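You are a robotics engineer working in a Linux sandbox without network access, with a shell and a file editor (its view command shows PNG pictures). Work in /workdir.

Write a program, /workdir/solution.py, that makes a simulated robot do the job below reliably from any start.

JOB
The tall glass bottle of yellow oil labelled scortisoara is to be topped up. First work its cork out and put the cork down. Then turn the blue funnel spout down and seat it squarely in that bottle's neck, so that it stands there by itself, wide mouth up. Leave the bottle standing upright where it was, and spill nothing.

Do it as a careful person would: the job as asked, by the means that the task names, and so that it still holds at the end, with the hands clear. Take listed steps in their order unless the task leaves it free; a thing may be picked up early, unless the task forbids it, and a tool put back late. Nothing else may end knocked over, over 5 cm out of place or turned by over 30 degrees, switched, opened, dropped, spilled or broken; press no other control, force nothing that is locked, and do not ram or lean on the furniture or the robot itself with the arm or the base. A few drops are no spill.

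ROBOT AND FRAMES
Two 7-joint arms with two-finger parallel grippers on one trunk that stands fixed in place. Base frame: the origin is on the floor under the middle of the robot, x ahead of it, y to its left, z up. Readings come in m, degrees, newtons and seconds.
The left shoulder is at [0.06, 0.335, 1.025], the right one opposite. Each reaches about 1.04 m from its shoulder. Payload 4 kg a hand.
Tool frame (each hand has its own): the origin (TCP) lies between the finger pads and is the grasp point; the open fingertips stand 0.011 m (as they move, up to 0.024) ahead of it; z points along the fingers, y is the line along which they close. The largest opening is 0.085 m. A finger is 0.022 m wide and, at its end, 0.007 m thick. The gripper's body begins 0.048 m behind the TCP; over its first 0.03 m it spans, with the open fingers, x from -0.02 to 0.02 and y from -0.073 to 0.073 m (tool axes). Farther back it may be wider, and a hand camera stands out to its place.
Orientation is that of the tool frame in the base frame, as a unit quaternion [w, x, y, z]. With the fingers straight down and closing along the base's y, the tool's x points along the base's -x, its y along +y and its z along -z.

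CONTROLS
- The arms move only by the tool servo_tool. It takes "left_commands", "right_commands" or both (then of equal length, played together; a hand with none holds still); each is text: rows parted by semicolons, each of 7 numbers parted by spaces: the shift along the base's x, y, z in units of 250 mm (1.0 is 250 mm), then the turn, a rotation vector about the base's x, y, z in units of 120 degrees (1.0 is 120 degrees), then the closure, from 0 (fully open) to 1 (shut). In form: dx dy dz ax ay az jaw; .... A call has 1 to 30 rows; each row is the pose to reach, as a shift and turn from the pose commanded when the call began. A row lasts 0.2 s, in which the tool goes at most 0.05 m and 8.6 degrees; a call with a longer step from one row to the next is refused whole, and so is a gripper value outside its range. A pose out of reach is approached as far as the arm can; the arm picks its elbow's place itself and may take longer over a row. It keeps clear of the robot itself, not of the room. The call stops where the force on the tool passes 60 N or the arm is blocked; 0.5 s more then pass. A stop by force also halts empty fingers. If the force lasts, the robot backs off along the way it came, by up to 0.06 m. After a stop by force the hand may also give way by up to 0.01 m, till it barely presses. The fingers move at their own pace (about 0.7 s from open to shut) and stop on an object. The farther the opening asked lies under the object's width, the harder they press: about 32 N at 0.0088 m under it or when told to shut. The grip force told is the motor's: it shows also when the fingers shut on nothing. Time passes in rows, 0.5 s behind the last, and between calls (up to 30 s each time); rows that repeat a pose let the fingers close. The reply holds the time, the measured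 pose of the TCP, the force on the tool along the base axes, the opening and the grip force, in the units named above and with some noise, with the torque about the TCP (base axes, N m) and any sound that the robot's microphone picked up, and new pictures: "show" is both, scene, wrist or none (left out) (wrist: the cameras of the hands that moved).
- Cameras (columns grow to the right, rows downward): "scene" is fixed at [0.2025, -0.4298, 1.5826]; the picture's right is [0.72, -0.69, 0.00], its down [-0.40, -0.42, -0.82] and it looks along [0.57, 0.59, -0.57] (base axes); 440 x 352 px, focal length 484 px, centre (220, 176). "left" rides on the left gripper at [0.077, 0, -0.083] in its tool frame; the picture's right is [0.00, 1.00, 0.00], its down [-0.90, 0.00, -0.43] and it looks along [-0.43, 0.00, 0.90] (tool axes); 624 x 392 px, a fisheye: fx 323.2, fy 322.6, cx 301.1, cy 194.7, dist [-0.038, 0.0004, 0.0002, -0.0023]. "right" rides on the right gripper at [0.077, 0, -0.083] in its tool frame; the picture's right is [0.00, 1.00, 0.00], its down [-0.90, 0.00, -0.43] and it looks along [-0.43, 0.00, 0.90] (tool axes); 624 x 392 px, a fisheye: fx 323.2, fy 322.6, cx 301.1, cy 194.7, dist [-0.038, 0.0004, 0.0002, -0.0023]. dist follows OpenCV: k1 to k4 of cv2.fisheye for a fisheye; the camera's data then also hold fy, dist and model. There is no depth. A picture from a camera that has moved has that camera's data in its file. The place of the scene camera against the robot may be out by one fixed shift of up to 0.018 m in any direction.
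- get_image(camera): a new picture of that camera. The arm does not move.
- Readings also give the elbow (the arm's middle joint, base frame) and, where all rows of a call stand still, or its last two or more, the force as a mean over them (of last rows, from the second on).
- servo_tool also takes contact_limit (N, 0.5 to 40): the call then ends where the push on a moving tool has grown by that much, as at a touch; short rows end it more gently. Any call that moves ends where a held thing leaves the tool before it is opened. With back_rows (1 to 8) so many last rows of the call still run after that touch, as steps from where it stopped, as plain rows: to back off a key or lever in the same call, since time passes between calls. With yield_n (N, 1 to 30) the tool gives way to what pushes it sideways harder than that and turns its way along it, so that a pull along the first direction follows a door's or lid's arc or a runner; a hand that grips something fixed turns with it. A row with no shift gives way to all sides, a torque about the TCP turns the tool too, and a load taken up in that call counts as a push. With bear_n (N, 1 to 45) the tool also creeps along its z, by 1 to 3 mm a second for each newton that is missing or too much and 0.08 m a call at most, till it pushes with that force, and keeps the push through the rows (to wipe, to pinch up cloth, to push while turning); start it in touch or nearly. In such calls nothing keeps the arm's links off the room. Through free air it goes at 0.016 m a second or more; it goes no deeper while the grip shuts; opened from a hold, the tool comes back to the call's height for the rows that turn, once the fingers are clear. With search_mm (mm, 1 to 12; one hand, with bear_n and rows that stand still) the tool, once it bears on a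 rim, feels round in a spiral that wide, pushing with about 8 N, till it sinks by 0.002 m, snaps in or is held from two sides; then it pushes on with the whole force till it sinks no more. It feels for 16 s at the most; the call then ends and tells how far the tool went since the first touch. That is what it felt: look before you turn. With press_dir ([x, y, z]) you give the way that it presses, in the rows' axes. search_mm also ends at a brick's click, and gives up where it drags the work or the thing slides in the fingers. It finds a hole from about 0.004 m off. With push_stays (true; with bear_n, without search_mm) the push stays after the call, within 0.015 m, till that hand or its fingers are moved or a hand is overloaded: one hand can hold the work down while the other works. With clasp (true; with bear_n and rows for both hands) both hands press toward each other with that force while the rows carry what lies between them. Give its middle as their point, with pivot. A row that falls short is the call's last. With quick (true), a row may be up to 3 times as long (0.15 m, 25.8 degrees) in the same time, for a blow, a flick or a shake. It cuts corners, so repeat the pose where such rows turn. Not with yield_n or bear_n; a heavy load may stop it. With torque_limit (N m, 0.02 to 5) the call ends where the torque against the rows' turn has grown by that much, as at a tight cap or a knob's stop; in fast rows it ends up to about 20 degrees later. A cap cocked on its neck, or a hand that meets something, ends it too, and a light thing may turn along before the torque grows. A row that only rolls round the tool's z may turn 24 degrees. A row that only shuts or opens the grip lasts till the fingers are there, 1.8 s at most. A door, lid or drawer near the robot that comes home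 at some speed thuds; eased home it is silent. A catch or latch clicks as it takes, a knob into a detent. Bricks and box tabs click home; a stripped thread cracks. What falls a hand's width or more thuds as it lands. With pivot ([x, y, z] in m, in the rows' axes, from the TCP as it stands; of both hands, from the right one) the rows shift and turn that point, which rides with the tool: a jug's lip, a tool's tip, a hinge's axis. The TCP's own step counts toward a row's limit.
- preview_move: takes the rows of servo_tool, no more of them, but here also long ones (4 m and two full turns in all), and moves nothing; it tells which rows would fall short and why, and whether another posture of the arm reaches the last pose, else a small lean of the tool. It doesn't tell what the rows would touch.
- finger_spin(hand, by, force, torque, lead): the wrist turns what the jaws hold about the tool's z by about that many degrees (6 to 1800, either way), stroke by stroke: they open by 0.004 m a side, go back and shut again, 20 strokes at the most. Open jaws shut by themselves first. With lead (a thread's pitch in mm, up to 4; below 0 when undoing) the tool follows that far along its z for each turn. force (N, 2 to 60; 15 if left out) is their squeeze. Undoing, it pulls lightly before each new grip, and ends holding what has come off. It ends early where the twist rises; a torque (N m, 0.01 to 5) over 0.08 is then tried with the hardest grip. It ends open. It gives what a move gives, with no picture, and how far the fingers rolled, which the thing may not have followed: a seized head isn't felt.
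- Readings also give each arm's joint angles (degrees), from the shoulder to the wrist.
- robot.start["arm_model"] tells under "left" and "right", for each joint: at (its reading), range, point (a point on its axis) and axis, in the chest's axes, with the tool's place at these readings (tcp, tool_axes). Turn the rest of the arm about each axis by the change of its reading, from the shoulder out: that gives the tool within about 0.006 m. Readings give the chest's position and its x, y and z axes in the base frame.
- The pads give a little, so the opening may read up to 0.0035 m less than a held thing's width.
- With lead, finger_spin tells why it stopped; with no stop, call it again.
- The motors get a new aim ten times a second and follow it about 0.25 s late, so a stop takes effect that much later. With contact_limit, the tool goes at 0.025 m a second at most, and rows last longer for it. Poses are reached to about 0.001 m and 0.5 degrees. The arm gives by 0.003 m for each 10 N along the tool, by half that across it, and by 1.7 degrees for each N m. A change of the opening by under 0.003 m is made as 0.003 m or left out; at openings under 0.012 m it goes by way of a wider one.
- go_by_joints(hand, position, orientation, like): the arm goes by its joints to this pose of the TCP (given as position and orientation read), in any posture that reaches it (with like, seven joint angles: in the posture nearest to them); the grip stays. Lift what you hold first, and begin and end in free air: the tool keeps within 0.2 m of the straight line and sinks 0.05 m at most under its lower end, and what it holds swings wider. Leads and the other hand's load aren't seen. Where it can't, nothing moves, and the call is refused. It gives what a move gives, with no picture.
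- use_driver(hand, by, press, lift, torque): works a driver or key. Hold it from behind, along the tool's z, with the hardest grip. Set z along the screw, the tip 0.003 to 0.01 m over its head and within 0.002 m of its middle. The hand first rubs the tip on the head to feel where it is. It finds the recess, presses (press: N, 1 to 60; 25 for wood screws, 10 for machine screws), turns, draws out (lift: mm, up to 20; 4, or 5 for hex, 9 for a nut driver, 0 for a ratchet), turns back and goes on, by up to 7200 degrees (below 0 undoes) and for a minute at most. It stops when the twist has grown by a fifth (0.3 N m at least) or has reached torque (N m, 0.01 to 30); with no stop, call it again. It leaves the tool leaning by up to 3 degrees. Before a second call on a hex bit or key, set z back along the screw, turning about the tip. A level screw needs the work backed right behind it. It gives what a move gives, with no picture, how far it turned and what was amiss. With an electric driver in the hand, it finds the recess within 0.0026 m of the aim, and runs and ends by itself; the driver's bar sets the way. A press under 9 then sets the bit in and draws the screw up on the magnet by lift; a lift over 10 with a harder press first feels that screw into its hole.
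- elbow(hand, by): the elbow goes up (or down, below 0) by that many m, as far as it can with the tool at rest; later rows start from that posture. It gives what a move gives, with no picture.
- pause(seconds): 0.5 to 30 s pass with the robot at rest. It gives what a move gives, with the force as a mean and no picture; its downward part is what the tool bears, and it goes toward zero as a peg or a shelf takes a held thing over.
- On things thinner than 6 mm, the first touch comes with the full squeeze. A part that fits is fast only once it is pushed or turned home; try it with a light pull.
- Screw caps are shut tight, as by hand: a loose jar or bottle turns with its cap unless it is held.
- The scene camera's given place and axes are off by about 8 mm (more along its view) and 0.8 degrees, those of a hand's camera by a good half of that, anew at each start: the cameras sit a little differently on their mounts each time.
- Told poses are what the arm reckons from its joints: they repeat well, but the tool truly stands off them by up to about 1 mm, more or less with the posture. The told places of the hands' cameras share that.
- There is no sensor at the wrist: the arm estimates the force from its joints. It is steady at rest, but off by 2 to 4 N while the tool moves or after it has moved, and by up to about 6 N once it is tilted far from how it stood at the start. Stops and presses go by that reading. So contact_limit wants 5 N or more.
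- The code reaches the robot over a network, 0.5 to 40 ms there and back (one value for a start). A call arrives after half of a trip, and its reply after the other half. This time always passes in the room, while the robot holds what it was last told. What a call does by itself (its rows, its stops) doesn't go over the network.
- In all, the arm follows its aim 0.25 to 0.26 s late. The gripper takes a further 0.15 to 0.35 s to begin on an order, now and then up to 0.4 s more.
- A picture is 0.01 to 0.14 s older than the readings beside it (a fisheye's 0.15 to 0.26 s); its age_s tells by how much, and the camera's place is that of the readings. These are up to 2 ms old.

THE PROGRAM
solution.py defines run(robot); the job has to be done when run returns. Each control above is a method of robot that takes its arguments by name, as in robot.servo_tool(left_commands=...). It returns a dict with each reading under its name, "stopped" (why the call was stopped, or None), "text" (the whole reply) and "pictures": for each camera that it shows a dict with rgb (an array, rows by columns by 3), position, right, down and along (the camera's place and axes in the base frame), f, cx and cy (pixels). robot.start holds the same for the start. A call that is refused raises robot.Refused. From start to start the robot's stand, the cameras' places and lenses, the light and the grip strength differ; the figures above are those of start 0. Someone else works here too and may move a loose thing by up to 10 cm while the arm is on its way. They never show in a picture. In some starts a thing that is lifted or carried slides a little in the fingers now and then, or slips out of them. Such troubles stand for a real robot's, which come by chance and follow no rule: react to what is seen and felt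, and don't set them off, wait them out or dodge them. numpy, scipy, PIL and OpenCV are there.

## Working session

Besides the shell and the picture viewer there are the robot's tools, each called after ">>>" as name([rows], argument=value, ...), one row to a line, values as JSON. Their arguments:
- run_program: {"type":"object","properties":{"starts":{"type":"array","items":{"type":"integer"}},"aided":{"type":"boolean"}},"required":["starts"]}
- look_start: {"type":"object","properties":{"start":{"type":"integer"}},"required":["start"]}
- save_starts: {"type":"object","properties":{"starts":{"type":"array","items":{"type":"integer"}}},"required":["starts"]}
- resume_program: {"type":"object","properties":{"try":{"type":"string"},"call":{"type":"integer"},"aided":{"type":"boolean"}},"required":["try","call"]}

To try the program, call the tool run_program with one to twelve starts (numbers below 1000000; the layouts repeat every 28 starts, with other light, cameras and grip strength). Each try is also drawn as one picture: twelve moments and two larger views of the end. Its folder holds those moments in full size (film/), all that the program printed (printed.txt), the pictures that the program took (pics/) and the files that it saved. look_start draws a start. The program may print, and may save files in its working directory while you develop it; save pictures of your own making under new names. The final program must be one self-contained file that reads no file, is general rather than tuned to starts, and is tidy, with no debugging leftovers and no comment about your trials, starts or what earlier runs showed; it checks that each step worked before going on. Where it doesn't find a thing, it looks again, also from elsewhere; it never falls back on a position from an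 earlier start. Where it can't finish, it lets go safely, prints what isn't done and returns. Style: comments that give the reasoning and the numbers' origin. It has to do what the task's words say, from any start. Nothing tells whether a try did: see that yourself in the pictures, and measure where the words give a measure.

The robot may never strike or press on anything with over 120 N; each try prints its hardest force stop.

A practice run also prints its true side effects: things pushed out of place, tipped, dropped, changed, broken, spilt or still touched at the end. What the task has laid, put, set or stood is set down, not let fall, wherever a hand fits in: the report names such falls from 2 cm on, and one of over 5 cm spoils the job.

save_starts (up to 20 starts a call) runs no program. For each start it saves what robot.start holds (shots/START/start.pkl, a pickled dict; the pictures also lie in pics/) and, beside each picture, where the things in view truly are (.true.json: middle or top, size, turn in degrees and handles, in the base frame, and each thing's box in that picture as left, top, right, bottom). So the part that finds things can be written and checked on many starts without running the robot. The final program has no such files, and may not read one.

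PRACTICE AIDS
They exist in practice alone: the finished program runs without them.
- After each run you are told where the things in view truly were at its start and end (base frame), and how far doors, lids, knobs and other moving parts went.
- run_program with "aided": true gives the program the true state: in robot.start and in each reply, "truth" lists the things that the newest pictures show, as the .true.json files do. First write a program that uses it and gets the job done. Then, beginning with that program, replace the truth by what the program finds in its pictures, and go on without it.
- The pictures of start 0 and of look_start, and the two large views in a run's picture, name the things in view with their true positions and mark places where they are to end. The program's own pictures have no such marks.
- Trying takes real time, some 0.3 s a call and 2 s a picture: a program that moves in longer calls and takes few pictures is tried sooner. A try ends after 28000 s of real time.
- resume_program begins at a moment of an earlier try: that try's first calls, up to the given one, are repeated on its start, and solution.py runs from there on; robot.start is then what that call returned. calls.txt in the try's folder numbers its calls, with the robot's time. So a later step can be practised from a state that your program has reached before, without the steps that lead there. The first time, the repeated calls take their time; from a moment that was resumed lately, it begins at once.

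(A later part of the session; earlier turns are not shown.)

>>> run_program(starts=[20,21,22,23,24,25,26,27,28,29,30,31], aided=true)

```text
start 20: the program ran to its end; ended at 135 s after 94 calls; force stops 0; side effects: none; picture: runs/015_start20/film.png
truly, at the start (base frame, m): oil bottle middle [0.889, 0.012, 0.855], turned -52.0 degrees; funnel middle [0.88, 0.19, 0.812], turned -90.0 degrees
truly, at the end (base frame, m): oil bottle middle [0.889, 0.011, 0.855], turned -51.0 degrees; funnel middle [0.895, 0.02, 0.976], turned 54.0 degrees; cork middle [0.883, -0.126, 0.964], turned -16.0 degrees; cork middle [0.884, -0.203, 0.963], turned -1.0 degrees; cork middle [0.97, -0.166, 0.968], turned -15.0 degrees; oil bottle middle [0.883, -0.126, 0.856], turned -16.0 degrees; cork middle [0.889, -0.281, 0.965], turned -36.0 degrees; cork middle [0.783, -0.039, 0.764], turned -76.0 degrees; oil bottle middle [0.884, -0.203, 0.855], turned -1.0 degrees; oil bottle middle [0.97, -0.166, 0.858], turned -15.0 degrees; oil bottle middle [0.889, -0.281, 0.856], turned -36.0 degrees; oil bottle middle [0.95, -0.286, 0.857], turned -35.0 degrees; tare button middle [0.829, -0.419, 0.769], slid to -0.0 (shut 0.0, open 0.001); pliers handle middle [1.071, -0.277, 0.762], turned to -0.0 degrees (shut 0.0, open 7.0); tall paper cup middle [1.098, 0.302, 0.801], turned -22.0 degrees
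truly, parts that move: tare button slides from 0 (shut) to 1 (open) mm: -0 at the start, -0 to -0 on the way, -0 at the end; pliers handle turns from 0 (shut) to 7 (open) degrees: -0 at the start, -0 to -0 on the way, -0 at the end; scale power button slides from 0 (shut) to 1 (open) mm: -0 at the start, -0 to -0 on the way, -0 at the end
aim [ 0.7 -1.1 -4.3] 0.5 [38.2 -1.3  3.1] [0.8884 0.0095 0.961 ]
down [ 0.0004 -0.0001  0.0375] 0.0255
seat (np.float64(0.039443235715687086), np.float64(1.02951387915196))
seat (np.float64(0.047560971291691345), np.float64(2.1018293973201345))

start 21: the program ran to its end; ended at 143 s after 99 calls; force stops 0; side effects: none; picture: runs/015_start21/film.png
truly, at the start (base frame, m): oil bottle middle [0.889, -0.038, 0.855], turned -52.0 degrees; funnel middle [0.88, 0.14, 0.812], turned -90.0 degrees
truly, at the end (base frame, m): oil bottle middle [0.889, -0.039, 0.855], turned -50.0 degrees; funnel middle [0.895, -0.031, 0.976], turned 55.0 degrees; cork middle [0.883, -0.176, 0.964], turned -16.0 degrees; cork middle [0.884, -0.253, 0.963], turned -1.0 degrees; cork middle [0.97, -0.216, 0.968], turned -15.0 degrees; oil bottle middle [0.883, -0.176, 0.856], turned -16.0 degrees; cork middle [0.889, -0.331, 0.965], turned -36.0 degrees; cork middle [0.785, -0.089, 0.764], turned -51.0 degrees; oil bottle middle [0.884, -0.253, 0.855], turned -1.0 degrees; cork middle [0.95, -0.336, 0.966], turned -35.0 degrees; oil bottle middle [0.97, -0.216, 0.858], turned -15.0 degrees; oil bottle middle [0.889, -0.331, 0.856], turned -36.0 degrees; oil bottle middle [0.95, -0.336, 0.857], turned -35.0 degrees; tare button middle [0.829, -0.469, 0.769], slid to -0.0 (shut 0.0, open 0.001); pliers handle middle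 [1.071, -0.327, 0.762], turned to -0.0 degrees (shut 0.0, open 7.0); tall paper cup middle [1.098, 0.252, 0.801], turned -22.0 degrees
truly, parts that move: tare button slides from 0 (shut) to 1 (open) mm: -0 at the start, -0 to -0 on the way, -0 at the end; pliers handle turns from 0 (shut) to 7 (open) degrees: -0 at the start, -0 to -0 on the way, -0 at the end; scale power button slides from 0 (shut) to 1 (open) mm: -0 at the start, -0 to -0 on the way, -0 at the end
aim [ 5.2  3.1 -1.8] 0.3 [41.1  1.9  5.7] [ 0.8889 -0.0378  0.961 ]
aim [-0.4  1.2 -0.6] 0.5 [40.4  2.   5.9] [ 0.8892 -0.0378  0.961 ]
down [-0.0002  0.0001  0.0392] 0.0272
seat (np.float64(0.039097477086503796), np.float64(2.58416145149242))
seat (np.float64(0.04645054378784985), np.float64(1.8278556053401065))

start 22: the program ran to its end; ended at 173 s after 152 calls; force stops 0; side effects: funnel is still touched; picture: runs/015_start22/film.png
truly, at the start (base frame, m): oil bottle middle [0.889, 0.012, 0.855], turned -52.0 degrees; funnel middle [0.88, 0.19, 0.812], turned -90.0 degrees
truly, at the end (base frame, m): oil bottle middle [0.89, 0.011, 0.855], turned -56.0 degrees; funnel middle [0.906, 0.03, 1.04], turned 31.0 degrees; cork middle [0.883, -0.126, 0.964], turned -16.0 degrees; cork middle [0.884, -0.203, 0.963], turned -1.0 degrees; cork middle [0.97, -0.166, 0.968], turned -15.0 degrees; oil bottle middle [0.883, -0.126, 0.856], turned -16.0 degrees; cork middle [0.889, -0.281, 0.965], turned -36.0 degrees; oil bottle middle [0.884, -0.203, 0.855], turned -1.0 degrees; cork middle [0.95, -0.286, 0.966], turned -35.0 degrees; oil bottle middle [0.97, -0.166, 0.858], turned -15.0 degrees; oil bottle middle [0.889, -0.281, 0.856], turned -36.0 degrees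; oil bottle middle [0.95, -0.286, 0.857], turned -35.0 degrees; tall paper cup middle [1.098, 0.302, 0.801], turned -22.0 degrees
truly, parts that move: tare button slides from 0 (shut) to 1 (open) mm: -0 at the start, -0 to -0 on the way, -0 at the end; pliers handle turns from 0 (shut) to 7 (open) degrees: -0 at the start, -0 to -0 on the way, -0 at the end; scale power button slides from 0 (shut) to 1 (open) mm: -0 at the start, -0 to -0 on the way, -0 at the end
Not done: the spout did not go into the neck

start 23: the program ran to its end; ended at 143 s after 99 calls; force stops 0; side effects: none; picture: runs/015_start23/film.png
truly, at the start (base frame, m): oil bottle middle [0.889, -0.038, 0.855], turned -52.0 degrees; funnel middle [0.88, 0.14, 0.812], turned -90.0 degrees
truly, at the end (base frame, m): oil bottle middle [0.89, -0.039, 0.855], turned -49.0 degrees; funnel middle [0.895, -0.031, 0.976], turned 56.0 degrees; cork middle [0.883, -0.176, 0.964], turned -16.0 degrees; cork middle [0.884, -0.253, 0.963], turned -1.0 degrees; cork middle [0.97, -0.216, 0.968], turned -15.0 degrees; oil bottle middle [0.883, -0.176, 0.856], turned -16.0 degrees; cork middle [0.889, -0.331, 0.965], turned -36.0 degrees; cork middle [0.784, -0.09, 0.764], turned -51.0 degrees; oil bottle middle [0.884, -0.253, 0.855], turned -1.0 degrees; cork middle [0.95, -0.336, 0.966], turned -35.0 degrees; oil bottle middle [0.97, -0.216, 0.858], turned -15.0 degrees; oil bottle middle [0.889, -0.331, 0.856], turned -36.0 degrees; oil bottle middle [0.95, -0.336, 0.857], turned -35.0 degrees; tare button middle [0.829, -0.469, 0.769], slid to -0.0 (shut 0.0, open 0.001); pliers handle middle [1.071, -0.327, 0.762], turned to -0.0 degrees (shut 0.0, open 7.0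); tall paper cup middle [1.098, 0.252, 0.801], turned -22.0 degrees
truly, parts that move: tare button slides from 0 (shut) to 1 (open) mm: -0 at the start, -0 to -0 on the way, -0 at the end; pliers handle turns from 0 (shut) to 7 (open) degrees: -0 at the start, -0 to -0 on the way, -0 at the end; scale power button slides from 0 (shut) to 1 (open) mm: -0 at the start, -0 to -0 on the way, -0 at the end
aim [ -2.5  -0.9 -17.9] 0.2 [24.3 -0.9  4.5] [ 0.8885 -0.0403  0.961 ]
aim [-0.  -0.1  0.1] 0.4 [25.2 -1.4  4.7] [ 0.8886 -0.0401  0.961 ]
down [0.0002 0.0001 0.0253] 0.0133
seat (np.float64(0.038457078909255205), np.float64(0.5290267260077324))
seat (np.float64(0.04667370217936939), np.float64(0.7405330444038694))

start 24: the program ran to its end; ended at 138 s after 94 calls; force stops 0; side effects: none; picture: runs/015_start24/film.png
truly, at the start (base frame, m): oil bottle middle [0.889, 0.012, 0.855], turned -52.0 degrees; funnel middle [0.88, 0.19, 0.812], turned -90.0 degrees
truly, at the end (base frame, m): oil bottle middle [0.889, 0.011, 0.855], turned -52.0 degrees; funnel middle [0.894, 0.019, 0.976], turned 53.0 degrees; cork middle [0.883, -0.126, 0.964], turned -16.0 degrees; cork middle [0.884, -0.203, 0.963], turned -1.0 degrees; cork middle [0.97, -0.166, 0.968], turned -15.0 degrees; oil bottle middle [0.883, -0.126, 0.856], turned -16.0 degrees; cork middle [0.889, -0.281, 0.965], turned -36.0 degrees; oil bottle middle [0.884, -0.203, 0.855], turned -1.0 degrees; cork middle [0.95, -0.286, 0.966], turned -35.0 degrees; oil bottle middle [0.97, -0.166, 0.858], turned -15.0 degrees; oil bottle middle [0.889, -0.281, 0.856], turned -36.0 degrees; oil bottle middle [0.95, -0.286, 0.857], turned -35.0 degrees; tare button middle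 [0.829, -0.419, 0.769], slid to -0.0 (shut 0.0, open 0.001); tall paper cup middle [1.098, 0.302, 0.801], turned -22.0 degrees
truly, parts that move: tare button slides from 0 (shut) to 1 (open) mm: -0 at the start, -0 to -0 on the way, -0 at the end; pliers handle turns from 0 (shut) to 7 (open) degrees: -0 at the start, -0 to -0 on the way, -0 at the end; scale power button slides from 0 (shut) to 1 (open) mm: -0 at the start, -0 to -0 on the way, -0 at the end
aim [-1.2 -0.6 -3.2] 0.2 [38.1  1.3  6.4] [0.8897 0.0116 0.961 ]
down [ 0.0002 -0.0001  0.0377] 0.0257
seat (np.float64(0.040887905872546204), np.float64(1.2894637070821973))
seat (np.float64(0.04665724170206442), np.float64(1.4039261191497228))

start 25: the program ran to its end; ended at 142 s after 99 calls; force stops 0; side effects: none; picture: runs/015_start25/film.png
truly, at the start (base frame, m): oil bottle middle [0.889, -0.038, 0.855], turned -52.0 degrees; funnel middle [0.88, 0.14, 0.812], turned -90.0 degrees
truly, at the end (base frame, m): oil bottle middle [0.889, -0.039, 0.855], turned -53.0 degrees; funnel middle [0.894, -0.031, 0.976], turned 52.0 degrees; cork middle [0.883, -0.176, 0.964], turned -16.0 degrees; cork middle [0.884, -0.253, 0.963], turned -1.0 degrees; cork middle [0.97, -0.216, 0.968], turned -15.0 degrees; oil bottle middle [0.883, -0.176, 0.856], turned -16.0 degrees; cork middle [0.889, -0.331, 0.965], turned -36.0 degrees; cork middle [0.784, -0.088, 0.764], turned -53.0 degrees; oil bottle middle [0.884, -0.253, 0.855], turned -1.0 degrees; oil bottle middle [0.97, -0.216, 0.858], turned -15.0 degrees; oil bottle middle [0.889, -0.331, 0.856], turned -36.0 degrees; oil bottle middle [0.95, -0.336, 0.857], turned -35.0 degrees; tare button middle [0.829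, -0.469, 0.769], slid to -0.0 (shut 0.0, open 0.001); tall paper cup middle [1.098, 0.252, 0.801], turned -22.0 degrees
truly, parts that move: tare button slides from 0 (shut) to 1 (open) mm: -0 at the start, -0 to -0 on the way, -0 at the end; pliers handle turns from 0 (shut) to 7 (open) degrees: -0 at the start, -0 to -0 on the way, -0 at the end; scale power button slides from 0 (shut) to 1 (open) mm: -0 at the start, -0 to -0 on the way, -0 at the end
aim [-1.7 -1.9 -3.8] 0.8 [38.3  3.4  5.5] [ 0.8906 -0.0359  0.961 ]
aim [ 0.4 -0.4  0.5] 0.7 [38.8  3.7  5.6] [ 0.8908 -0.036   0.961 ]
down [0.0003 0.     0.0377] 0.0257
seat (np.float64(0.037640925345129195), np.float64(2.9995314627134144))
seat (np.float64(0.04507024166199869), np.float64(1.1177343411419607))

start 26: the program ran to its end; ended at 145 s after 99 calls; force stops 0; side effects: none; picture: runs/015_start26/film.png
truly, at the start (base frame, m): oil bottle middle [0.889, 0.012, 0.855], turned -52.0 degrees; funnel middle [0.88, 0.19, 0.812], turned -90.0 degrees
truly, at the end (base frame, m): oil bottle middle [0.889, 0.011, 0.855], turned -51.0 degrees; funnel middle [0.894, 0.019, 0.976], turned 54.0 degrees; cork middle [0.883, -0.126, 0.964], turned -16.0 degrees; cork middle [0.884, -0.203, 0.963], turned -1.0 degrees; cork middle [0.97, -0.166, 0.968], turned -15.0 degrees; oil bottle middle [0.883, -0.126, 0.856], turned -16.0 degrees; cork middle [0.889, -0.281, 0.965], turned -36.0 degrees; oil bottle middle [0.884, -0.203, 0.855], turned -1.0 degrees; cork middle [0.95, -0.286, 0.966], turned -35.0 degrees; oil bottle middle [0.97, -0.166, 0.858], turned -15.0 degrees; oil bottle middle [0.889, -0.281, 0.856], turned -36.0 degrees; oil bottle middle [0.95, -0.286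, 0.857], turned -35.0 degrees; tare button middle [0.829, -0.419, 0.769], slid to -0.0 (shut 0.0, open 0.001); pliers handle middle [1.071, -0.277, 0.762], turned to -0.0 degrees (shut 0.0, open 7.0); tall paper cup middle [1.098, 0.302, 0.801], turned -22.0 degrees
truly, parts that move: tare button slides from 0 (shut) to 1 (open) mm: -0 at the start, -0 to -0 on the way, -0 at the end; pliers handle turns from 0 (shut) to 7 (open) degrees: -0 at the start, -0 to -0 on the way, -0 at the end; scale power button slides from 0 (shut) to 1 (open) mm: -0 at the start, -0 to -0 on the way, -0 at the end
aim [ 6.8  0.2 -2.3] 0.0 [39.8  1.1  2.8] [0.8874 0.012  0.961 ]
aim [ 0.4 -0.4 -0.5] 0.0 [40.1  1.4  2.9] [0.8875 0.0121 0.961 ]
down [-0.0002  0.      0.0385] 0.0265
seat (np.float64(0.04123772258618286), np.float64(1.7040781134155345))
seat (np.float64(0.0476127288913154), np.float64(1.205175764008181))

start 27: the program ran to its end; ended at 143 s after 99 calls; force stops 0; side effects: none; picture: runs/015_start27/film.png
truly, at the start (base frame, m): oil bottle middle [0.889, 0.012, 0.855], turned -52.0 degrees; funnel middle [0.88, 0.19, 0.812], turned -90.0 degrees
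truly, at the end (base frame, m): oil bottle middle [0.891, 0.012, 0.855], turned -50.0 degrees; funnel middle [0.896, 0.021, 0.976], turned 55.0 degrees; cork middle [0.883, -0.126, 0.964], turned -16.0 degrees; cork middle [0.884, -0.203, 0.963], turned -1.0 degrees; cork middle [0.97, -0.166, 0.968], turned -15.0 degrees; oil bottle middle [0.883, -0.126, 0.856], turned -16.0 degrees; cork middle [0.889, -0.281, 0.965], turned -36.0 degrees; oil bottle middle [0.884, -0.203, 0.855], turned -1.0 degrees; oil bottle middle [0.97, -0.166, 0.858], turned -15.0 degrees; oil bottle middle [0.889, -0.281, 0.856], turned -36.0 degrees; oil bottle middle [0.95, -0.286, 0.857], turned -35.0 degrees; tare button middle [0.829, -0.419, 0.769], slid to -0.0 (shut 0.0, open 0.001); pliers handle middle [1.071, -0.277, 0.762], turned to -0.0 degrees (shut 0.0, open 7.0); tall paper cup middle [1.098, 0.302, 0.801], turned -22.0 degrees
truly, parts that move: tare button slides from 0 (shut) to 1 (open) mm: -0 at the start, -0 to -0 on the way, -0 at the end; pliers handle turns from 0 (shut) to 7 (open) degrees: -0 at the start, -0 to -0 on the way, -0 at the end; scale power button slides from 0 (shut) to 1 (open) mm: -0 at the start, -0 to -0 on the way, -0 at the end
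aim [-0.1  2.2 -3.7] 0.3 [38.7 -0.5  6.5] [0.891  0.0108 0.961 ]
aim [-0.8 -0.1 -0.5] 0.1 [38.2 -0.6  7.1] [0.8912 0.011  0.961 ]
down [-0.0006 -0.0004  0.0365] 0.0245
seat (np.float64(0.03854053378469069), np.float64(0.6632677367135742))
seat (np.float64(0.046992321428975026), np.float64(1.8142107054366283))

start 28: the program ran to its end; ended at 136 s after 99 calls; force stops 0; side effects: none; picture: runs/015_start28/film.png
truly, at the start (base frame, m): oil bottle middle [0.889, -0.088, 0.855], turned -52.0 degrees; funnel middle [0.88, 0.09, 0.812], turned -90.0 degrees
truly, at the end (base frame, m): oil bottle middle [0.886, -0.094, 0.855], turned -48.0 degrees; funnel middle [0.891, -0.085, 0.976], turned 57.0 degrees; cork middle [0.883, -0.226, 0.964], turned -16.0 degrees; cork middle [0.884, -0.303, 0.963], turned -1.0 degrees; cork middle [0.97, -0.266, 0.968], turned -15.0 degrees; cork middle [0.889, -0.381, 0.965], turned -36.0 degrees; oil bottle middle [0.883, -0.226, 0.856], turned -16.0 degrees; oil bottle middle [0.884, -0.303, 0.855], turned -1.0 degrees; cork middle [0.95, -0.386, 0.966], turned -35.0 degrees; oil bottle middle [0.97, -0.266, 0.858], turned -15.0 degrees; oil bottle middle [0.889, -0.381, 0.856], turned -36.0 degrees; oil bottle middle [0.95, -0.386, 0.857], turned -35.0 degrees; pliers handle middle [1.071, -0.377, 0.762], turned to -0.0 degrees (shut 0.0, open 7.0); tall paper cup middle [1.098, 0.202, 0.801], turned -22.0 degrees
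truly, parts that move: tare button slides from 0 (shut) to 1 (open) mm: -0 at the start, -0 to -0 on the way, -0 at the end; pliers handle turns from 0 (shut) to 7 (open) degrees: -0 at the start, -0 to -0 on the way, -0 at the end; scale power button slides from 0 (shut) to 1 (open) mm: -0 at the start, -0 to -0 on the way, -0 at the end
aim [10.1  3.7 -1.5] 0.8 [40.6  1.3  5.1] [ 0.8878 -0.0934  0.961 ]
aim [ 0.1 -0.5 -0.2] 0.6 [41.   1.   5.6] [ 0.8875 -0.0937  0.961 ]
down [ 0.     -0.0003  0.0398] 0.0278
seat (np.float64(0.0393524385995474), np.float64(2.283956100106955))
seat (np.float64(0.047793237552249956), np.float64(2.679001523594029))

start 29: the program ran to its end; ended at 138 s after 99 calls; force stops 0; side effects: none; picture: runs/015_start29/film.png
truly, at the start (base frame, m): oil bottle middle [0.889, -0.038, 0.855], turned -52.0 degrees; funnel middle [0.88, 0.14, 0.812], turned -90.0 degrees
truly, at the end (base frame, m): oil bottle middle [0.888, -0.04, 0.855], turned -56.0 degrees; funnel middle [0.894, -0.032, 0.976], turned 49.0 degrees; cork middle [0.883, -0.176, 0.964], turned -16.0 degrees; cork middle [0.884, -0.253, 0.963], turned -1.0 degrees; cork middle [0.97, -0.216, 0.968], turned -15.0 degrees; oil bottle middle [0.883, -0.176, 0.856], turned -16.0 degrees; cork middle [0.786, -0.089, 0.764], turned -55.0 degrees; cork middle [0.889, -0.331, 0.965], turned -36.0 degrees; oil bottle middle [0.884, -0.253, 0.855], turned -1.0 degrees; cork middle [0.95, -0.336, 0.966], turned -35.0 degrees; oil bottle middle [0.97, -0.216, 0.858], turned -15.0 degrees; oil bottle middle [0.889, -0.331, 0.856], turned -36.0 degrees; oil bottle middle [0.95, -0.336, 0.857], turned -35.0 degrees; pliers handle middle [1.071,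 -0.327, 0.762], turned to -0.0 degrees (shut 0.0, open 7.0); tall paper cup middle [1.098, 0.252, 0.801], turned -22.0 degrees
truly, parts that move: tare button slides from 0 (shut) to 1 (open) mm: -0 at the start, -0 to -0 on the way, -0 at the end; pliers handle turns from 0 (shut) to 7 (open) degrees: -0 at the start, -0 to -0 on the way, -0 at the end; scale power button slides from 0 (shut) to 1 (open) mm: -0 at the start, -0 to -0 on the way, -0 at the end
aim [ 9.1 -2.5  0.5] 0.6 [43.2 -0.5  1.4] [ 0.8856 -0.0395  0.961 ]
aim [ 0.3  0.4 -0.4] 0.6 [43.1 -1.   1.7] [ 0.8855 -0.0396  0.961 ]
down [0.0003 0.0001 0.0422] 0.0302
seat (np.float64(0.039944001126128836), np.float64(2.4015161937460596))
seat (np.float64(0.04691314322835638), np.float64(1.2342331628734546))

start 30: the program ran to its end; ended at 138 s after 99 calls; force stops 0; side effects: none; picture: runs/015_start30/film.png
truly, at the start (base frame, m): oil bottle middle [0.889, 0.012, 0.855], turned -52.0 degrees; funnel middle [0.88, 0.19, 0.812], turned -90.0 degrees
truly, at the end (base frame, m): oil bottle middle [0.889, 0.011, 0.855], turned -53.0 degrees; funnel middle [0.895, 0.019, 0.976], turned 52.0 degrees; cork middle [0.883, -0.126, 0.964], turned -16.0 degrees; cork middle [0.884, -0.203, 0.963], turned -1.0 degrees; cork middle [0.97, -0.166, 0.968], turned -15.0 degrees; cork middle [0.889, -0.281, 0.965], turned -36.0 degrees; oil bottle middle [0.883, -0.126, 0.856], turned -16.0 degrees; oil bottle middle [0.884, -0.203, 0.855], turned -1.0 degrees; cork middle [0.95, -0.286, 0.966], turned -35.0 degrees; oil bottle middle [0.97, -0.166, 0.858], turned -15.0 degrees; oil bottle middle [0.889, -0.281, 0.856], turned -36.0 degrees; oil bottle middle [0.95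, -0.286, 0.857], turned -35.0 degrees; tare button middle [0.829, -0.419, 0.769], slid to -0.0 (shut 0.0, open 0.001); pliers handle middle [1.071, -0.277, 0.762], turned to -0.0 degrees (shut 0.0, open 7.0); tall paper cup middle [1.098, 0.302, 0.801], turned -22.0 degrees
truly, parts that move: tare button slides from 0 (shut) to 1 (open) mm: -0 at the start, -0 to -0 on the way, -0 at the end; pliers handle turns from 0 (shut) to 7 (open) degrees: -0 at the start, -0 to -0 on the way, -0 at the end; scale power button slides from 0 (shut) to 1 (open) mm: -0 at the start, -0 to -0 on the way, -0 at the end
aim [ 7.1  6.8 -0.9] 0.2 [41.6 -2.7  5. ] [0.8867 0.0091 0.961 ]
aim [-0.1 -0.2 -0.3] 0.2 [41.3 -2.4  5.3] [0.8868 0.009  0.961 ]
down [ 0.0001 -0.0002  0.0399] 0.0279
seat (np.float64(0.04152824021436019), np.float64(0.9016088790400459))
seat (np.float64(0.04919159790364591), np.float64(0.8048791751838995))

start 31: the program ran to its end; ended at 139 s after 99 calls; force stops 0; side effects: none; picture: runs/015_start31/film.png
truly, at the start (base frame, m): oil bottle middle [0.889, -0.088, 0.855], turned -52.0 degrees; funnel middle [0.88, 0.09, 0.812], turned -90.0 degrees
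truly, at the end (base frame, m): oil bottle middle [0.889, -0.089, 0.855], turned -52.0 degrees; funnel middle [0.895, -0.082, 0.976], turned 53.0 degrees; cork middle [0.883, -0.226, 0.964], turned -16.0 degrees; cork middle [0.884, -0.303, 0.963], turned -1.0 degrees; cork middle [0.97, -0.266, 0.968], turned -15.0 degrees; oil bottle middle [0.883, -0.226, 0.856], turned -16.0 degrees; cork middle [0.889, -0.381, 0.965], turned -36.0 degrees; cork middle [0.784, -0.139, 0.764], turned -53.0 degrees; oil bottle middle [0.884, -0.303, 0.855], turned -1.0 degrees; cork middle [0.95, -0.386, 0.966], turned -35.0 degrees; oil bottle middle [0.97, -0.266, 0.858], turned -15.0 degrees; oil bottle middle [0.889, -0.381, 0.856], turned -36.0 degrees; oil bottle middle [0.95, -0.386, 0.857], turned -35.0 degrees; pliers handle middle [1.071, -0.377, 0.762], turned to -0.0 degrees (shut 0.0, open 7.0); tall paper cup middle [1.098, 0.202, 0.801], turned -22.0 degrees
truly, parts that move: tare button slides from 0 (shut) to 1 (open) mm: -0 at the start, -0 to -0 on the way, -0 at the end; pliers handle turns from 0 (shut) to 7 (open) degrees: -0 at the start, -0 to -0 on the way, -0 at the end; scale power button slides from 0 (shut) to 1 (open) mm: -0 at the start, -0 to -0 on the way, -0 at the end
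aim [ 3.1 -0.3 -5.2] 0.3 [37.6  1.1  3.5] [ 0.889  -0.0896  0.961 ]
aim [ 0.1 -0.2 -0.4] 0.2 [37.5  0.8  3.2] [ 0.8888 -0.0899  0.961 ]
down [ 0.0002 -0.0004  0.0364] 0.0244
seat (np.float64(0.039427121172690316), np.float64(0.5210894690398525))
seat (np.float64(0.04610302142056544), np.float64(0.5400855001226839))
```

```bash
cd /workdir; ls; cat build.sh; wc -l src/*; cat src/a_head.py src/b_vision.py
```

```text
__pycache__
aided_old.py
build.sh
cs.py
dv.py
final.py
geo.py
h2.py
hist.py
ik.py
lg.py
lib0.py
mont.py
moved.py
pics
pv.py
pv2.py
rect.py
runs
shots
solution.py
src
start0
t1.py
tv.py
view
x1.py
#!/bin/bash
cd /workdir
cat src/a_head.py src/b_vision.py src/c_arms.py src/d_job.py > final.py
if [ "$1" = final ]; then cp final.py solution.py; else cat final.py src/z_dev.py $1 > solution.py; fi
python3 -m py_compile solution.py && wc -l solution.py
   80 src/a_head.py
  422 src/b_vision.py
  104 src/c_arms.py
  290 src/d_job.py
   37 src/z_dev.py
  933 total
"""Uncork the scortisoara oil bottle and seat the blue funnel in its neck.

The left hand steadies the bottle while the right hand works the cork out and stands it on the
table. The left hand then takes the funnel by its spout, rolls it over and, guided by both hand
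cameras, lowers it into the neck. Lengths are in m and angles in degrees, in the base frame.
"""
import cv2
import numpy as np
from scipy import ndimage
from scipy.optimize import least_squares, minimize
from scipy.spatial.transform import Rotation

UP = np.array([0.0, 0.0, 1.0])

# The work place.
TABLE_Z = 0.75
CLEAR_Z = TABLE_Z + 0.33            # corks reach 0.23, and a hand hangs up to 0.1 under its TCP
WRIST_X = 0.53                      # chair backs stand at x = 0.4, as high as a low wrist

# Sizes of the things, measured in pictures. Heights count from the table.
BOTTLE_SIDE = 0.046                 # the body is square
LIP_HEIGHT, LIP_RADIUS = 0.211, 0.015
LABEL_HEIGHT, LABEL_HALF = 0.062, (0.0205, 0.013)
CORK_TOP, CORK_LENGTH, CORK_WIDTH = 0.2275, 0.029, 0.0215
FUNNEL_LENGTH, FUNNEL_RADIUS = 0.125, 0.0575
SPOUT_LENGTH, SPOUT_WIDTH = 0.052, 0.018

# Round things as convex parts, each a list of (distance along the axis, radius).
CORK = [[(0.0, 0.0108), (CORK_LENGTH, 0.009)]]                      # from its top
SPOUT = [(0.0, 0.0055), (SPOUT_LENGTH, 0.0078)]                     # from its tip
FUNNEL = [SPOUT, [(SPOUT_LENGTH, 0.0078), (0.118, FUNNEL_RADIUS), (FUNNEL_LENGTH, FUNNEL_RADIUS)]]

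# The gripper.
OPEN, SHUT = 0.085, 0.0
HAND_LENGTH = 0.31                  # from the wrist to the TCP
TRIES = 5                           # of any one step


class Failure(Exception):
    """A step could not be done, also on trying again."""


def unit(v):
    return v / np.linalg.norm(v, axis=-1, keepdims=True)


def flat(v):
    return np.asarray(v) * [1.0, 1.0, 0.0]


def at_height(point, z):
    return flat(point) + UP * z


def heading(yaw):
    return np.array([np.cos(np.radians(yaw)), np.sin(np.radians(yaw)), 0.0])


def yaw_of(v):
    return np.degrees(np.arctan2(v[1], v[0]))


def angle_between(a, b):
    return np.degrees(np.arccos(np.clip(unit(a) @ unit(b), -1, 1)))


def apart(a, b):
    """Distance between two points, seen from above."""
    return np.linalg.norm(flat(a - b))


def across(axis):
    """Two unit vectors square to the axis and to each other."""
    first = unit(np.cross(axis, np.eye(3)[np.argmin(np.abs(axis))]))
    return first, np.cross(axis, first)


def ramp(x, low, high):
    return np.clip((x - low) / (high - low), 0, 1)


# ---------------------------------------------------------------------------------------------
# Seeing
# ---------------------------------------------------------------------------------------------

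class View:
    """A hand camera's fisheye picture, with its geometry and a 0..1 map for each colour."""

    def __init__(self, picture, mount_error=(0.0, 0.0, 0.0)):
        self.axes = np.array([picture["right"], picture["down"], picture["along"]], float)
        self.position = np.asarray(picture["position"], float) + np.dot(mount_error, self.axes)
        self.focal = np.array([picture["f"], picture["fy"]])
        self.centre = np.array([picture["cx"], picture["cy"]])
        self.lens = np.r_[picture["dist"][::-1], 1.0]
        rgb = cv2.GaussianBlur(picture["rgb"].astype(np.float32) / 255, (0, 0), 0.7)
        self.shade = np.log(rgb.mean(axis=2) + 0.04)    # logarithmic: edges ignore the exposure
        hue, sat, value = cv2.split(cv2.cvtColor(rgb, cv2.COLOR_RGB2HSV))
        hue = (hue + 120) % 360 - 120                   # red in the middle of the scale
        value = value / np.percentile(value, 90)        # relative to the white table
        # Hue / saturation in this room's warm light: cork 14-23 / 0.75-0.95, label 21-28 / 0.85,
        # oil 42-52 / 0.8-0.95, table 10-30 / under 0.2 (0.35 in shadow). The green oils have
        # nearly the yellow one's hue, but only 0.7 of its brightness.
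        self.cork = ramp(hue, 4, 9) * ramp(hue, 33, 28) * ramp(sat, 0.45, 0.70)
        self.label = (ramp(hue, 10, 16) * ramp(hue, 37, 31) * ramp(sat, 0.55, 0.72)
                      * ramp(value, 0.45, 0.65))
        self.oil = (ramp(hue, 32, 38) * ramp(hue, 66, 58) * ramp(sat, 0.45, 0.68)
                    * ramp(value, 0.55, 0.85))
        self.table = np.float32((value > 0.5) & (sat < np.where((hue > -15) & (hue < 70), 0.42, 0.1)))
        # In light or shadow the funnel has 1.4 times as much blue as green; the table has 0.9,
        # the gripper under 1.0. Pink pots have that too, but far more red than blue.
        red, green, blue = cv2.split(rgb + 0.02)
        self.blue = ramp(blue / green, 0.98, 1.22) * ramp(red / blue, 1.35, 1.15)

    def project(self, points):
        local = (points - self.position) @ self.axes.T
        off_axis = np.hypot(local[..., 0], local[..., 1]) + 1e-12
        theta = np.arctan2(off_axis, local[..., 2])
        scale = theta * np.polyval(self.lens, np.minimum(theta, 1.3) ** 2) / off_axis
        return self.centre + self.focal * local[..., :2] * scale[..., None]

    def rays(self, pixels):
        plane = (pixels - self.centre) / self.focal
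        bent = np.linalg.norm(plane, axis=-1, keepdims=True) + 1e-12
        theta = bent
        for _ in range(6):
            theta = bent / np.polyval(self.lens, theta ** 2)
        return np.concatenate([plane / bent * np.sin(theta), np.cos(theta)], -1) @ self.axes

    def sample(self, image, points, outside=0.0):
        """The image's values where the points appear."""
        return pick(image, self.project(points), outside)

    def frame(self, point):
        """Level unit vectors at a point: toward the camera, and to the camera's right."""
        toward = unit(flat(self.position - point))
        return toward, np.cross(UP, toward)

    def outline(self, image):
        """Rays through the places where a colour map passes one half, to part of a pixel."""
        level = image - 0.5
        pixels = []
        for a, b, step in ((level[:, :-1], level[:, 1:], (1, 0)), (level[:-1], level[1:], (0, 1))):
            row, column = np.nonzero((a > 0) != (b > 0))
            part = a[row, column] / (a[row, column] - b[row, column])
            pixels.append(np.c_[column, row] + part[:, None] * step)
        return self.rays(np.vstack(pixels))


def pick(image, pixels, outside=0.0):
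    return ndimage.map_coordinates(image, [pixels[..., 1], pixels[..., 0]], np.float32,
                                   order=1, cval=outside)


def mount_error(view, tcp, tool, opening):
    """How far a hand camera sits from its told place, in its own axes, and how well that fits.

    The open finger pads are the reference: 22 x 37.5 mm, ending 11 mm ahead of the TCP, with a
    dark inner face and a light upper side. Matching their edges also takes up the camera's small
    turn where it matters, near the fingers.
    """
    points, lighter = [], []
    for side in (-1, 1):
        y = side * opening / 2
        # Each edge: its two ends and the way to its lighter side, in tool axes; how many points.
        for start, end, light, count in (
                ((-0.008, y, 0.011), (0.008, y, 0.011), (0, 0, 1), 8),                  # pad's end
                ((-0.011, y, -0.02), (-0.011, y, 0.007), (-1, 0, 0), 10),               # underside
                ((0.011, y + side * 0.0009, -0.022), (0.011, y + side * 0.0009, 0.007),
                 (0, side, 0), 10),                                                     # upper side
                ((0.011, y + side * 0.002, -0.0265), (0.011, y + side * 0.006, -0.0265),
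                 (0, 0, 1), 6)):                                                        # its root
            line = tcp + np.linspace(start, end, count) @ tool.T
            along = unit(view.project(line[-1]) - view.project(line[0]))
            normal = np.array([-along[1], along[0]])
            towards = view.project(line[0] + 0.001 * tool @ light) - view.project(line[0])
            points.append(line)
            lighter.append(np.tile(normal * np.sign(normal @ towards), (count, 1)))
    points, lighter = np.vstack(points), np.vstack(lighter)

    def contrast(errors, gap):
        pixels = view.project(points - (errors @ view.axes)[..., None, :])
        step = pick(view.shade, pixels + gap * lighter) - pick(view.shade, pixels - gap * lighter)
        return np.tanh(step / 0.6).mean(axis=-1)

    # Mounts are off by some 4 mm, and up to four times that along the view.
    grid = np.mgrid[-14:14.1:1.4, -14:14.1:1.4, -30:30.1:3].reshape(3, -1).T / 1000
    best = grid[np.argmax(contrast(grid, 3.0))]
    for gap in (2.0, 1.0):
        best = minimize(lambda e: -contrast(e, gap), best, method="Nelder-Mead", options={
            "initial_simplex": best + np.vstack([np.zeros(3), np.eye(3) * 0.001]),
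            "xatol": 2e-5, "fatol": 1e-4}).x
    return best, contrast(best, 2.0)


class Body:
    """A round thing's pose: the point where its shape begins, and the way its axis runs."""

    def __init__(self, shape, origin, axis):
        self.shape, self.origin, self.axis = shape, np.asarray(origin, float), unit(axis)

    def at(self, distance):
        return self.origin + np.multiply.outer(distance, self.axis)

    def rings(self, part):
        angles = np.linspace(0, 2 * np.pi, 36, endpoint=False)[:, None]
        first, second = across(self.axis)
        circle = np.cos(angles) * first + np.sin(angles) * second
        return np.vstack([self.at(distance) + radius * circle for distance, radius in part])

    def gap(self, view, rays):
        """How far each ray passes outside the silhouette (below 0: inside), in m."""
        sight = self.at(self.shape[-1][-1][0] / 2) - view.position
        reach = np.linalg.norm(sight)
        screen = np.array(across(sight / reach)).T

        def on_screen(directions):
            return directions @ screen / np.maximum(directions @ sight / reach ** 2, 1e-6)[:, None]

        spots, gaps = on_screen(rays), []
        for part in self.shape:
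            points = on_screen(self.rings(part) - view.position)
            hull = points[cv2.convexHull(np.float32(points), returnPoints=False)[:, 0]]
            normals = unit((np.roll(hull, -1, axis=0) - hull) @ [[0, -1], [1, 0]])
            gaps.append((spots @ normals.T - (hull * normals).sum(axis=1)).max(axis=1))
        return np.min(gaps, axis=0)

    def distance_along(self, view, rays):
        """Where along the axis each ray passes it."""
        square = self.axis - rays * (rays @ self.axis)[:, None]
        return square @ (view.position - self.origin) / np.maximum(square @ self.axis, 1e-6)


def fit_body(guess, view, rays, slack, leans=False):
    """Move a body till its silhouette follows the outline rays; also gives the length matched.

    It moves across the line of sight, and either leans sideways or, unwillingly, comes nearer or
    farther: one picture tells no more. The band in which outline points count narrows round by
    round, which sheds the edges of whatever hides the body or touches it in the picture.
    """
    body = guess
    sight = guess.origin - view.position
    pixel = np.linalg.norm(sight) / view.focal[0]
    shifts = np.array([*across(unit(sight)), unit(sight) * (not leans)])
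    lean = unit(np.cross(guess.axis, sight)) * 10 * leans
    stiffness = np.array([0.02, 0.02, 0.02 if leans else 0.4])

    def moved(p):
        return Body(guess.shape, guess.origin + p @ shifts, guess.axis + p[2] * lean)

    found = np.zeros(3)
    for band in np.geomspace(slack, max(2 * pixel, 0.0015), 4):
        near = rays[np.abs(body.gap(view, rays)) < band]
        near = near[::len(near) // 400 + 1]

        def misfit(p):
            gaps = moved(p).gap(view, near) / (band / 3)
            return np.r_[np.sign(gaps) * np.sqrt(np.log1p(gaps ** 2)), stiffness * p / (band / 3)]

        found = least_squares(misfit, found, x_scale=0.01, max_nfev=20).x
        body = moved(found)
    # A slanting outline crosses about 1.27 rows and columns for each pixel of its length.
    return body, (np.abs(body.gap(view, rays)) < max(1.5 * pixel, 0.001)).sum() * pixel / 1.27


def meet(sightings, height):
    """The point nearest to all sight lines, each a (view, point seen), at about that height."""
    rows, values = [UP / 0.001], [height / 0.001]       # heights are known to a millimetre
    for view, point in sightings:
        sight = point - view.position
        # What is left of a camera's error grows by half a degree beyond its fingers.
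        doubt = 0.0007 + 0.008 * abs(np.linalg.norm(sight) - 0.12)
        for normal in across(unit(sight)):
            rows.append(normal / doubt)
            values.append(normal @ point / doubt)
    return np.linalg.lstsq(np.array(rows), np.array(values), rcond=None)[0]


def table_grid(step):
    """The part of the table that the hands can reach."""
    x, y = np.mgrid[0.68:1.14:step, -0.5:0.5:step]
    return np.stack([x, y, np.full_like(x, TABLE_Z)], axis=-1)


def peak(points, likeness, least):
    """The middle of the best patch of points, or None if none is alike enough."""
    best = np.argmax(likeness)
    if likeness[best] < least:
        return None
    patch = ((likeness > 0.85 * likeness[best])
             & (np.linalg.norm(points - points[best], axis=1) < 0.03))
    return np.average(points[patch], axis=0, weights=likeness[patch])


def bottle_likeness(views, feet, corked):
    """0..1 for each foot point: yellow oil with the wide orange label across it, under a cork.

    The other bottles have green or red oil, or a narrow, pale label.
    """
    oil, label, cork = [], [], []
    for view in views:
        toward, right = view.frame(feet)

        def seen(image, front, spots):
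            return np.mean([view.sample(image, feet + front * toward + side * right + UP * height)
                            for side, height in spots], axis=0)

        face = BOTTLE_SIDE / 2
        oil.append(seen(view.oil, face, [(s, h) for s in (-0.015, 0, 0.015) for h in (0.09, 0.115)]))
        band = seen(view.label, face, [(s, LABEL_HEIGHT + h) for s in (-0.014, -0.005, 0.005, 0.014)
                                       for h in (-0.008, 0.008)])
        border = [seen(view.oil, face, [(s, LABEL_HEIGHT + h) for s in (-0.01, 0, 0.01)])
                  for h in (-0.019, 0.019)]
        label.append(band * np.sqrt(border[0] * border[1]))
        cork.append(seen(view.cork, 0, [(s, CORK_TOP - h) for s in (-0.006, 0.006)
                                        for h in (0.002, 0.012)]))
    likeness = np.max(label, axis=0) * np.mean(oil, axis=0)
    return likeness * np.min(cork, axis=0) if corked else likeness


def find_bottle(views, corked):
    """The foot of the scortisoara bottle, to some 5 mm, or None."""
    feet = table_grid(0.005).reshape(-1, 3)
    return peak(feet, bottle_likeness(views, feet, corked), 0.25)


def cork_in_neck(views, foot):
    """The bottle's foot to about a millimetre, from its cork; None if no cork shows there."""
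    sightings = []
    for view in views:
        cork, rays = Body(CORK, at_height(foot, TABLE_Z + CORK_TOP), -UP), view.outline(view.cork)
        for slack in (0.009, 0.004):
            # The glass bends the view of the cork's lower part, so only the top 9 mm are used.
            upper = rays[cork.distance_along(view, rays) < 0.009]
            cork, matched = fit_body(cork, view, upper, slack)
        if matched > 0.025:                             # of some 40 mm
            sightings.append((view, cork.origin))
    return at_height(meet(sightings, TABLE_Z + CORK_TOP), TABLE_Z) if sightings else None


def corked_bottle(views):
    foot = find_bottle(views, corked=True)
    return None if foot is None else cork_in_neck(views, foot)


def label_yaw(views, foot):
    """The direction in which the labelled face looks, from where the label shows."""
    wide, high = LABEL_HALF
    sides = np.arange(-wide - 0.006, wide + 0.006, 0.001)
    weights = np.where(np.abs(sides) < wide, 1.0, -1.0)
    yaws, scores = np.arange(0, 360, 1.0), []
    for yaw in yaws:
        out = heading(yaw)
        middle = foot + out * BOTTLE_SIDE / 2 + UP * LABEL_HEIGHT
        lines = (middle + sides[:, None] * np.cross(UP, out)
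                 + np.array([-0.6, 0.6])[:, None, None] * high * UP)
        scores.append(sum(max(0.0, view.frame(middle)[0] @ out - 0.3) / 0.7
                          * ((2 * view.sample(view.label, lines) - 1) * weights).mean() ** 3
                          for view in views))
    return yaws[np.argmax(scores)]


def find_band(view, image, guess, radius, slack, slack_up=0.0):
    """A point on the sight line to the middle of a band that is low in the image, or None.

    Both edges must show, about two radii apart and within the slack of the guess.
    """
    step = 0.0002
    right = view.frame(guess)[1]
    sideways = np.arange(-slack - radius - 0.005, slack + radius + 0.005, step)
    upward = np.arange(-slack_up - 0.0016, slack_up + 0.0016, step)
    points = (guess + sideways[None, :, None] * right
              + upward[:, None, None] * np.cross(right, unit(guess - view.position)))
    strips = ndimage.uniform_filter1d(view.sample(image, points), 15, axis=0)[7:-7]     # 3 mm high
    # The rise to the right, across about a pixel.
    blur = max(0.0004, np.linalg.norm(guess - view.position) / view.focal[0] * 0.7) / step
    rise = ndimage.gaussian_filter1d(strips, blur, axis=1, order=1) * blur * 2.5
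    plainest, middle = 0.25, None                       # true edges make 0.5 to 1
    for half in range(round((radius - 0.0012) / step), round((radius + 0.0012) / step) + 1):
        both = np.sqrt(np.maximum(-np.roll(rise, half, axis=1), 0)
                       * np.maximum(np.roll(rise, -half, axis=1), 0)) * (np.abs(sideways) < slack)
        if both.max() > plainest:
            plainest, middle = both.max(), points[7:-7][np.unravel_index(both.argmax(), both.shape)]
    return middle


def find_lip(view, guess, slack):
    """A point on the sight line to the middle of the open neck's lip, or None.

    Light is trapped in the thick glass bead, so that from any side it shows two dark ears, a
    lip's width apart and 3 mm under its top, against the lighter room.
    """
    ears = find_band(view, view.shade, guess - 0.003 * UP, LIP_RADIUS, slack, slack)
    return None if ears is None else ears + 0.003 * UP


def open_neck(views):
    """The middle of the uncorked bottle's lip, or None."""
    foot = find_bottle(views, corked=False)
    if foot is None:
        return None
    lips = [(view, find_lip(view, foot + UP * LIP_HEIGHT, 0.015)) for view in views]
    sightings = [(view, middle) for view, middle in lips if middle is not None]
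    return meet(sightings, TABLE_Z + LIP_HEIGHT) if sightings else None


def find_standing_funnel(views):
    """The middle of the funnel's mouth if it stands on it, else None."""
    feet = table_grid(0.005).reshape(-1, 3)
    # Spots just inside and just outside its silhouette: toward the camera, sideways, up.
    inside = ((0, 0, 0.118), (0, 0, 0.09), (0, 0, 0.06), (0, -0.025, 0.035), (0, 0.025, 0.035),
              (0, -0.048, 0.005), (0, 0.048, 0.005), (0.048, 0, 0.005))
    outside = ((0, 0, 0.14), (0, -0.015, 0.11), (0, 0.015, 0.11), (0, -0.068, 0.005),
               (0, 0.068, 0.005), (0.07, 0, 0))
    likeness = 0.0
    for view in views:
        toward, right = view.frame(feet)
        inner, outer = (np.mean([view.sample(view.blue, feet + front * toward + side * right + UP * up)
                                 for front, side, up in spots], axis=0) for spots in (inside, outside))
        likeness = likeness + (inner - outer) / len(views)
    foot = peak(feet, likeness, 0.45)
    if foot is None:
        return None
    guess = Body(FUNNEL, foot + UP * FUNNEL_LENGTH, -UP)
    middle, sightings = 0.08, []
    for view in views:
        funnel, matched = fit_body(guess, view, view.outline(view.blue), 0.012)
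        if matched > 0.1:                               # of some 350 mm
            sightings.append((view, funnel.at(middle)))
    if not sightings:
        return None
    return at_height(meet(sightings, TABLE_Z + FUNNEL_LENGTH - middle), TABLE_Z)


def fit_raised_funnel(guess, view):
    """A funnel that is mouth up, as a camera beside it sees it, or None."""
    rays = view.outline(view.blue)
    funnel, _ = fit_body(guess, view, rays, 0.03, leans=True)
    # The cone's flanks mirror the table and lose some of their colour: they will do for a first
    # fit, but the fine one goes by spout and rim.
    along = funnel.distance_along(view, rays)
    funnel, matched = fit_body(funnel, view, rays[(along < 0.05) | (along > 0.12)], 0.006, leans=True)
    return funnel if matched > 0.06 else None           # of some 170 mm


def cross_bearing(sightings, height):
    """Where two sight lines, each a (view, point seen), cross as seen from above."""
    normals = [view.frame(point)[1] for view, point in sightings]
    offsets = [normal @ point for normal, (_, point) in zip(normals, sightings)]
    return np.linalg.solve([*normals, UP], [*offsets, height])


def spout_over_neck(own, other, funnel, lip):
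    """The held funnel and the lip, or None; seen by the hand that holds it and by the other.

    Both are measured in the same two pictures, so that what is left of the cameras' errors shifts
    them alike and drops out of the aim.
    """
    closing = own.axes[0]
    for _ in range(3):
        seen = fit_raised_funnel(funnel, other)
        if seen is None:
            return None
        # The pads keep the spout in the plane between them, which gives the distance and the
        # lean that the other camera can't tell.
        sight = seen.origin - other.position
        tip = seen.origin + sight * ((funnel.origin - seen.origin) @ closing) / (sight @ closing)
        axis = np.cross(closing, np.cross(sight, seen.axis))
        funnel = Body(FUNNEL, tip, axis * np.sign(axis[2]))
    # The fingers hide all but the spout's end. The hand's own camera has it blue between dark
    # fingers, the other one dark against the table.
    ends = [(view, find_band(view, image, funnel.at(0.005), SPOUT[0][1], 0.008, 0.003))
            for view, image in ((own, -own.blue), (other, other.shade))]
    lips = [(view, find_lip(view, lip, 0.01)) for view in (own, other)]
    if any(point is None for _, point in ends + lips):
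        return None
    tip = cross_bearing(ends, tip[2] + 0.005) - 0.005 * funnel.axis
    return Body(FUNNEL, tip, funnel.axis), cross_bearing(lips, lip[2])


def funnel_in_neck(view, lip):
    """How deep the spout stands in the neck, and how far the funnel leans; None if it is not there."""
    funnel = fit_raised_funnel(Body(FUNNEL, lip - 0.045 * UP, UP), view)
    ears = find_lip(view, lip, 0.008)
    if funnel is None or ears is None:
        return None
    # The rim is seen best. It is taken to be as far off as the neck.
    toward, sight = view.frame(lip)[0], funnel.at(FUNNEL_LENGTH) - view.position
    rim = view.position + sight * ((lip - view.position) @ toward) / (sight @ toward)
    return FUNNEL_LENGTH - (rim - ears)[2], angle_between(rim - ears, UP)


def free_spot(views, wanted):
    """The place nearest to the wanted one with a hand's breadth of bare table round it, or None.

    A spot that one camera can't see, behind something tall, another one usually can.
    """
    step = 0.005
    points = table_grid(step)
    bare = np.max([view.sample(view.table, points) for view in views], axis=0) > 0.5
    room = ndimage.distance_transform_edt(np.pad(ndimage.median_filter(bare, 3), 1))[1:-1, 1:-1]
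    spots = points[room * step > 0.06]
    return spots[np.argmin(np.linalg.norm(spots - wanted, axis=1))] if len(spots) else None
```

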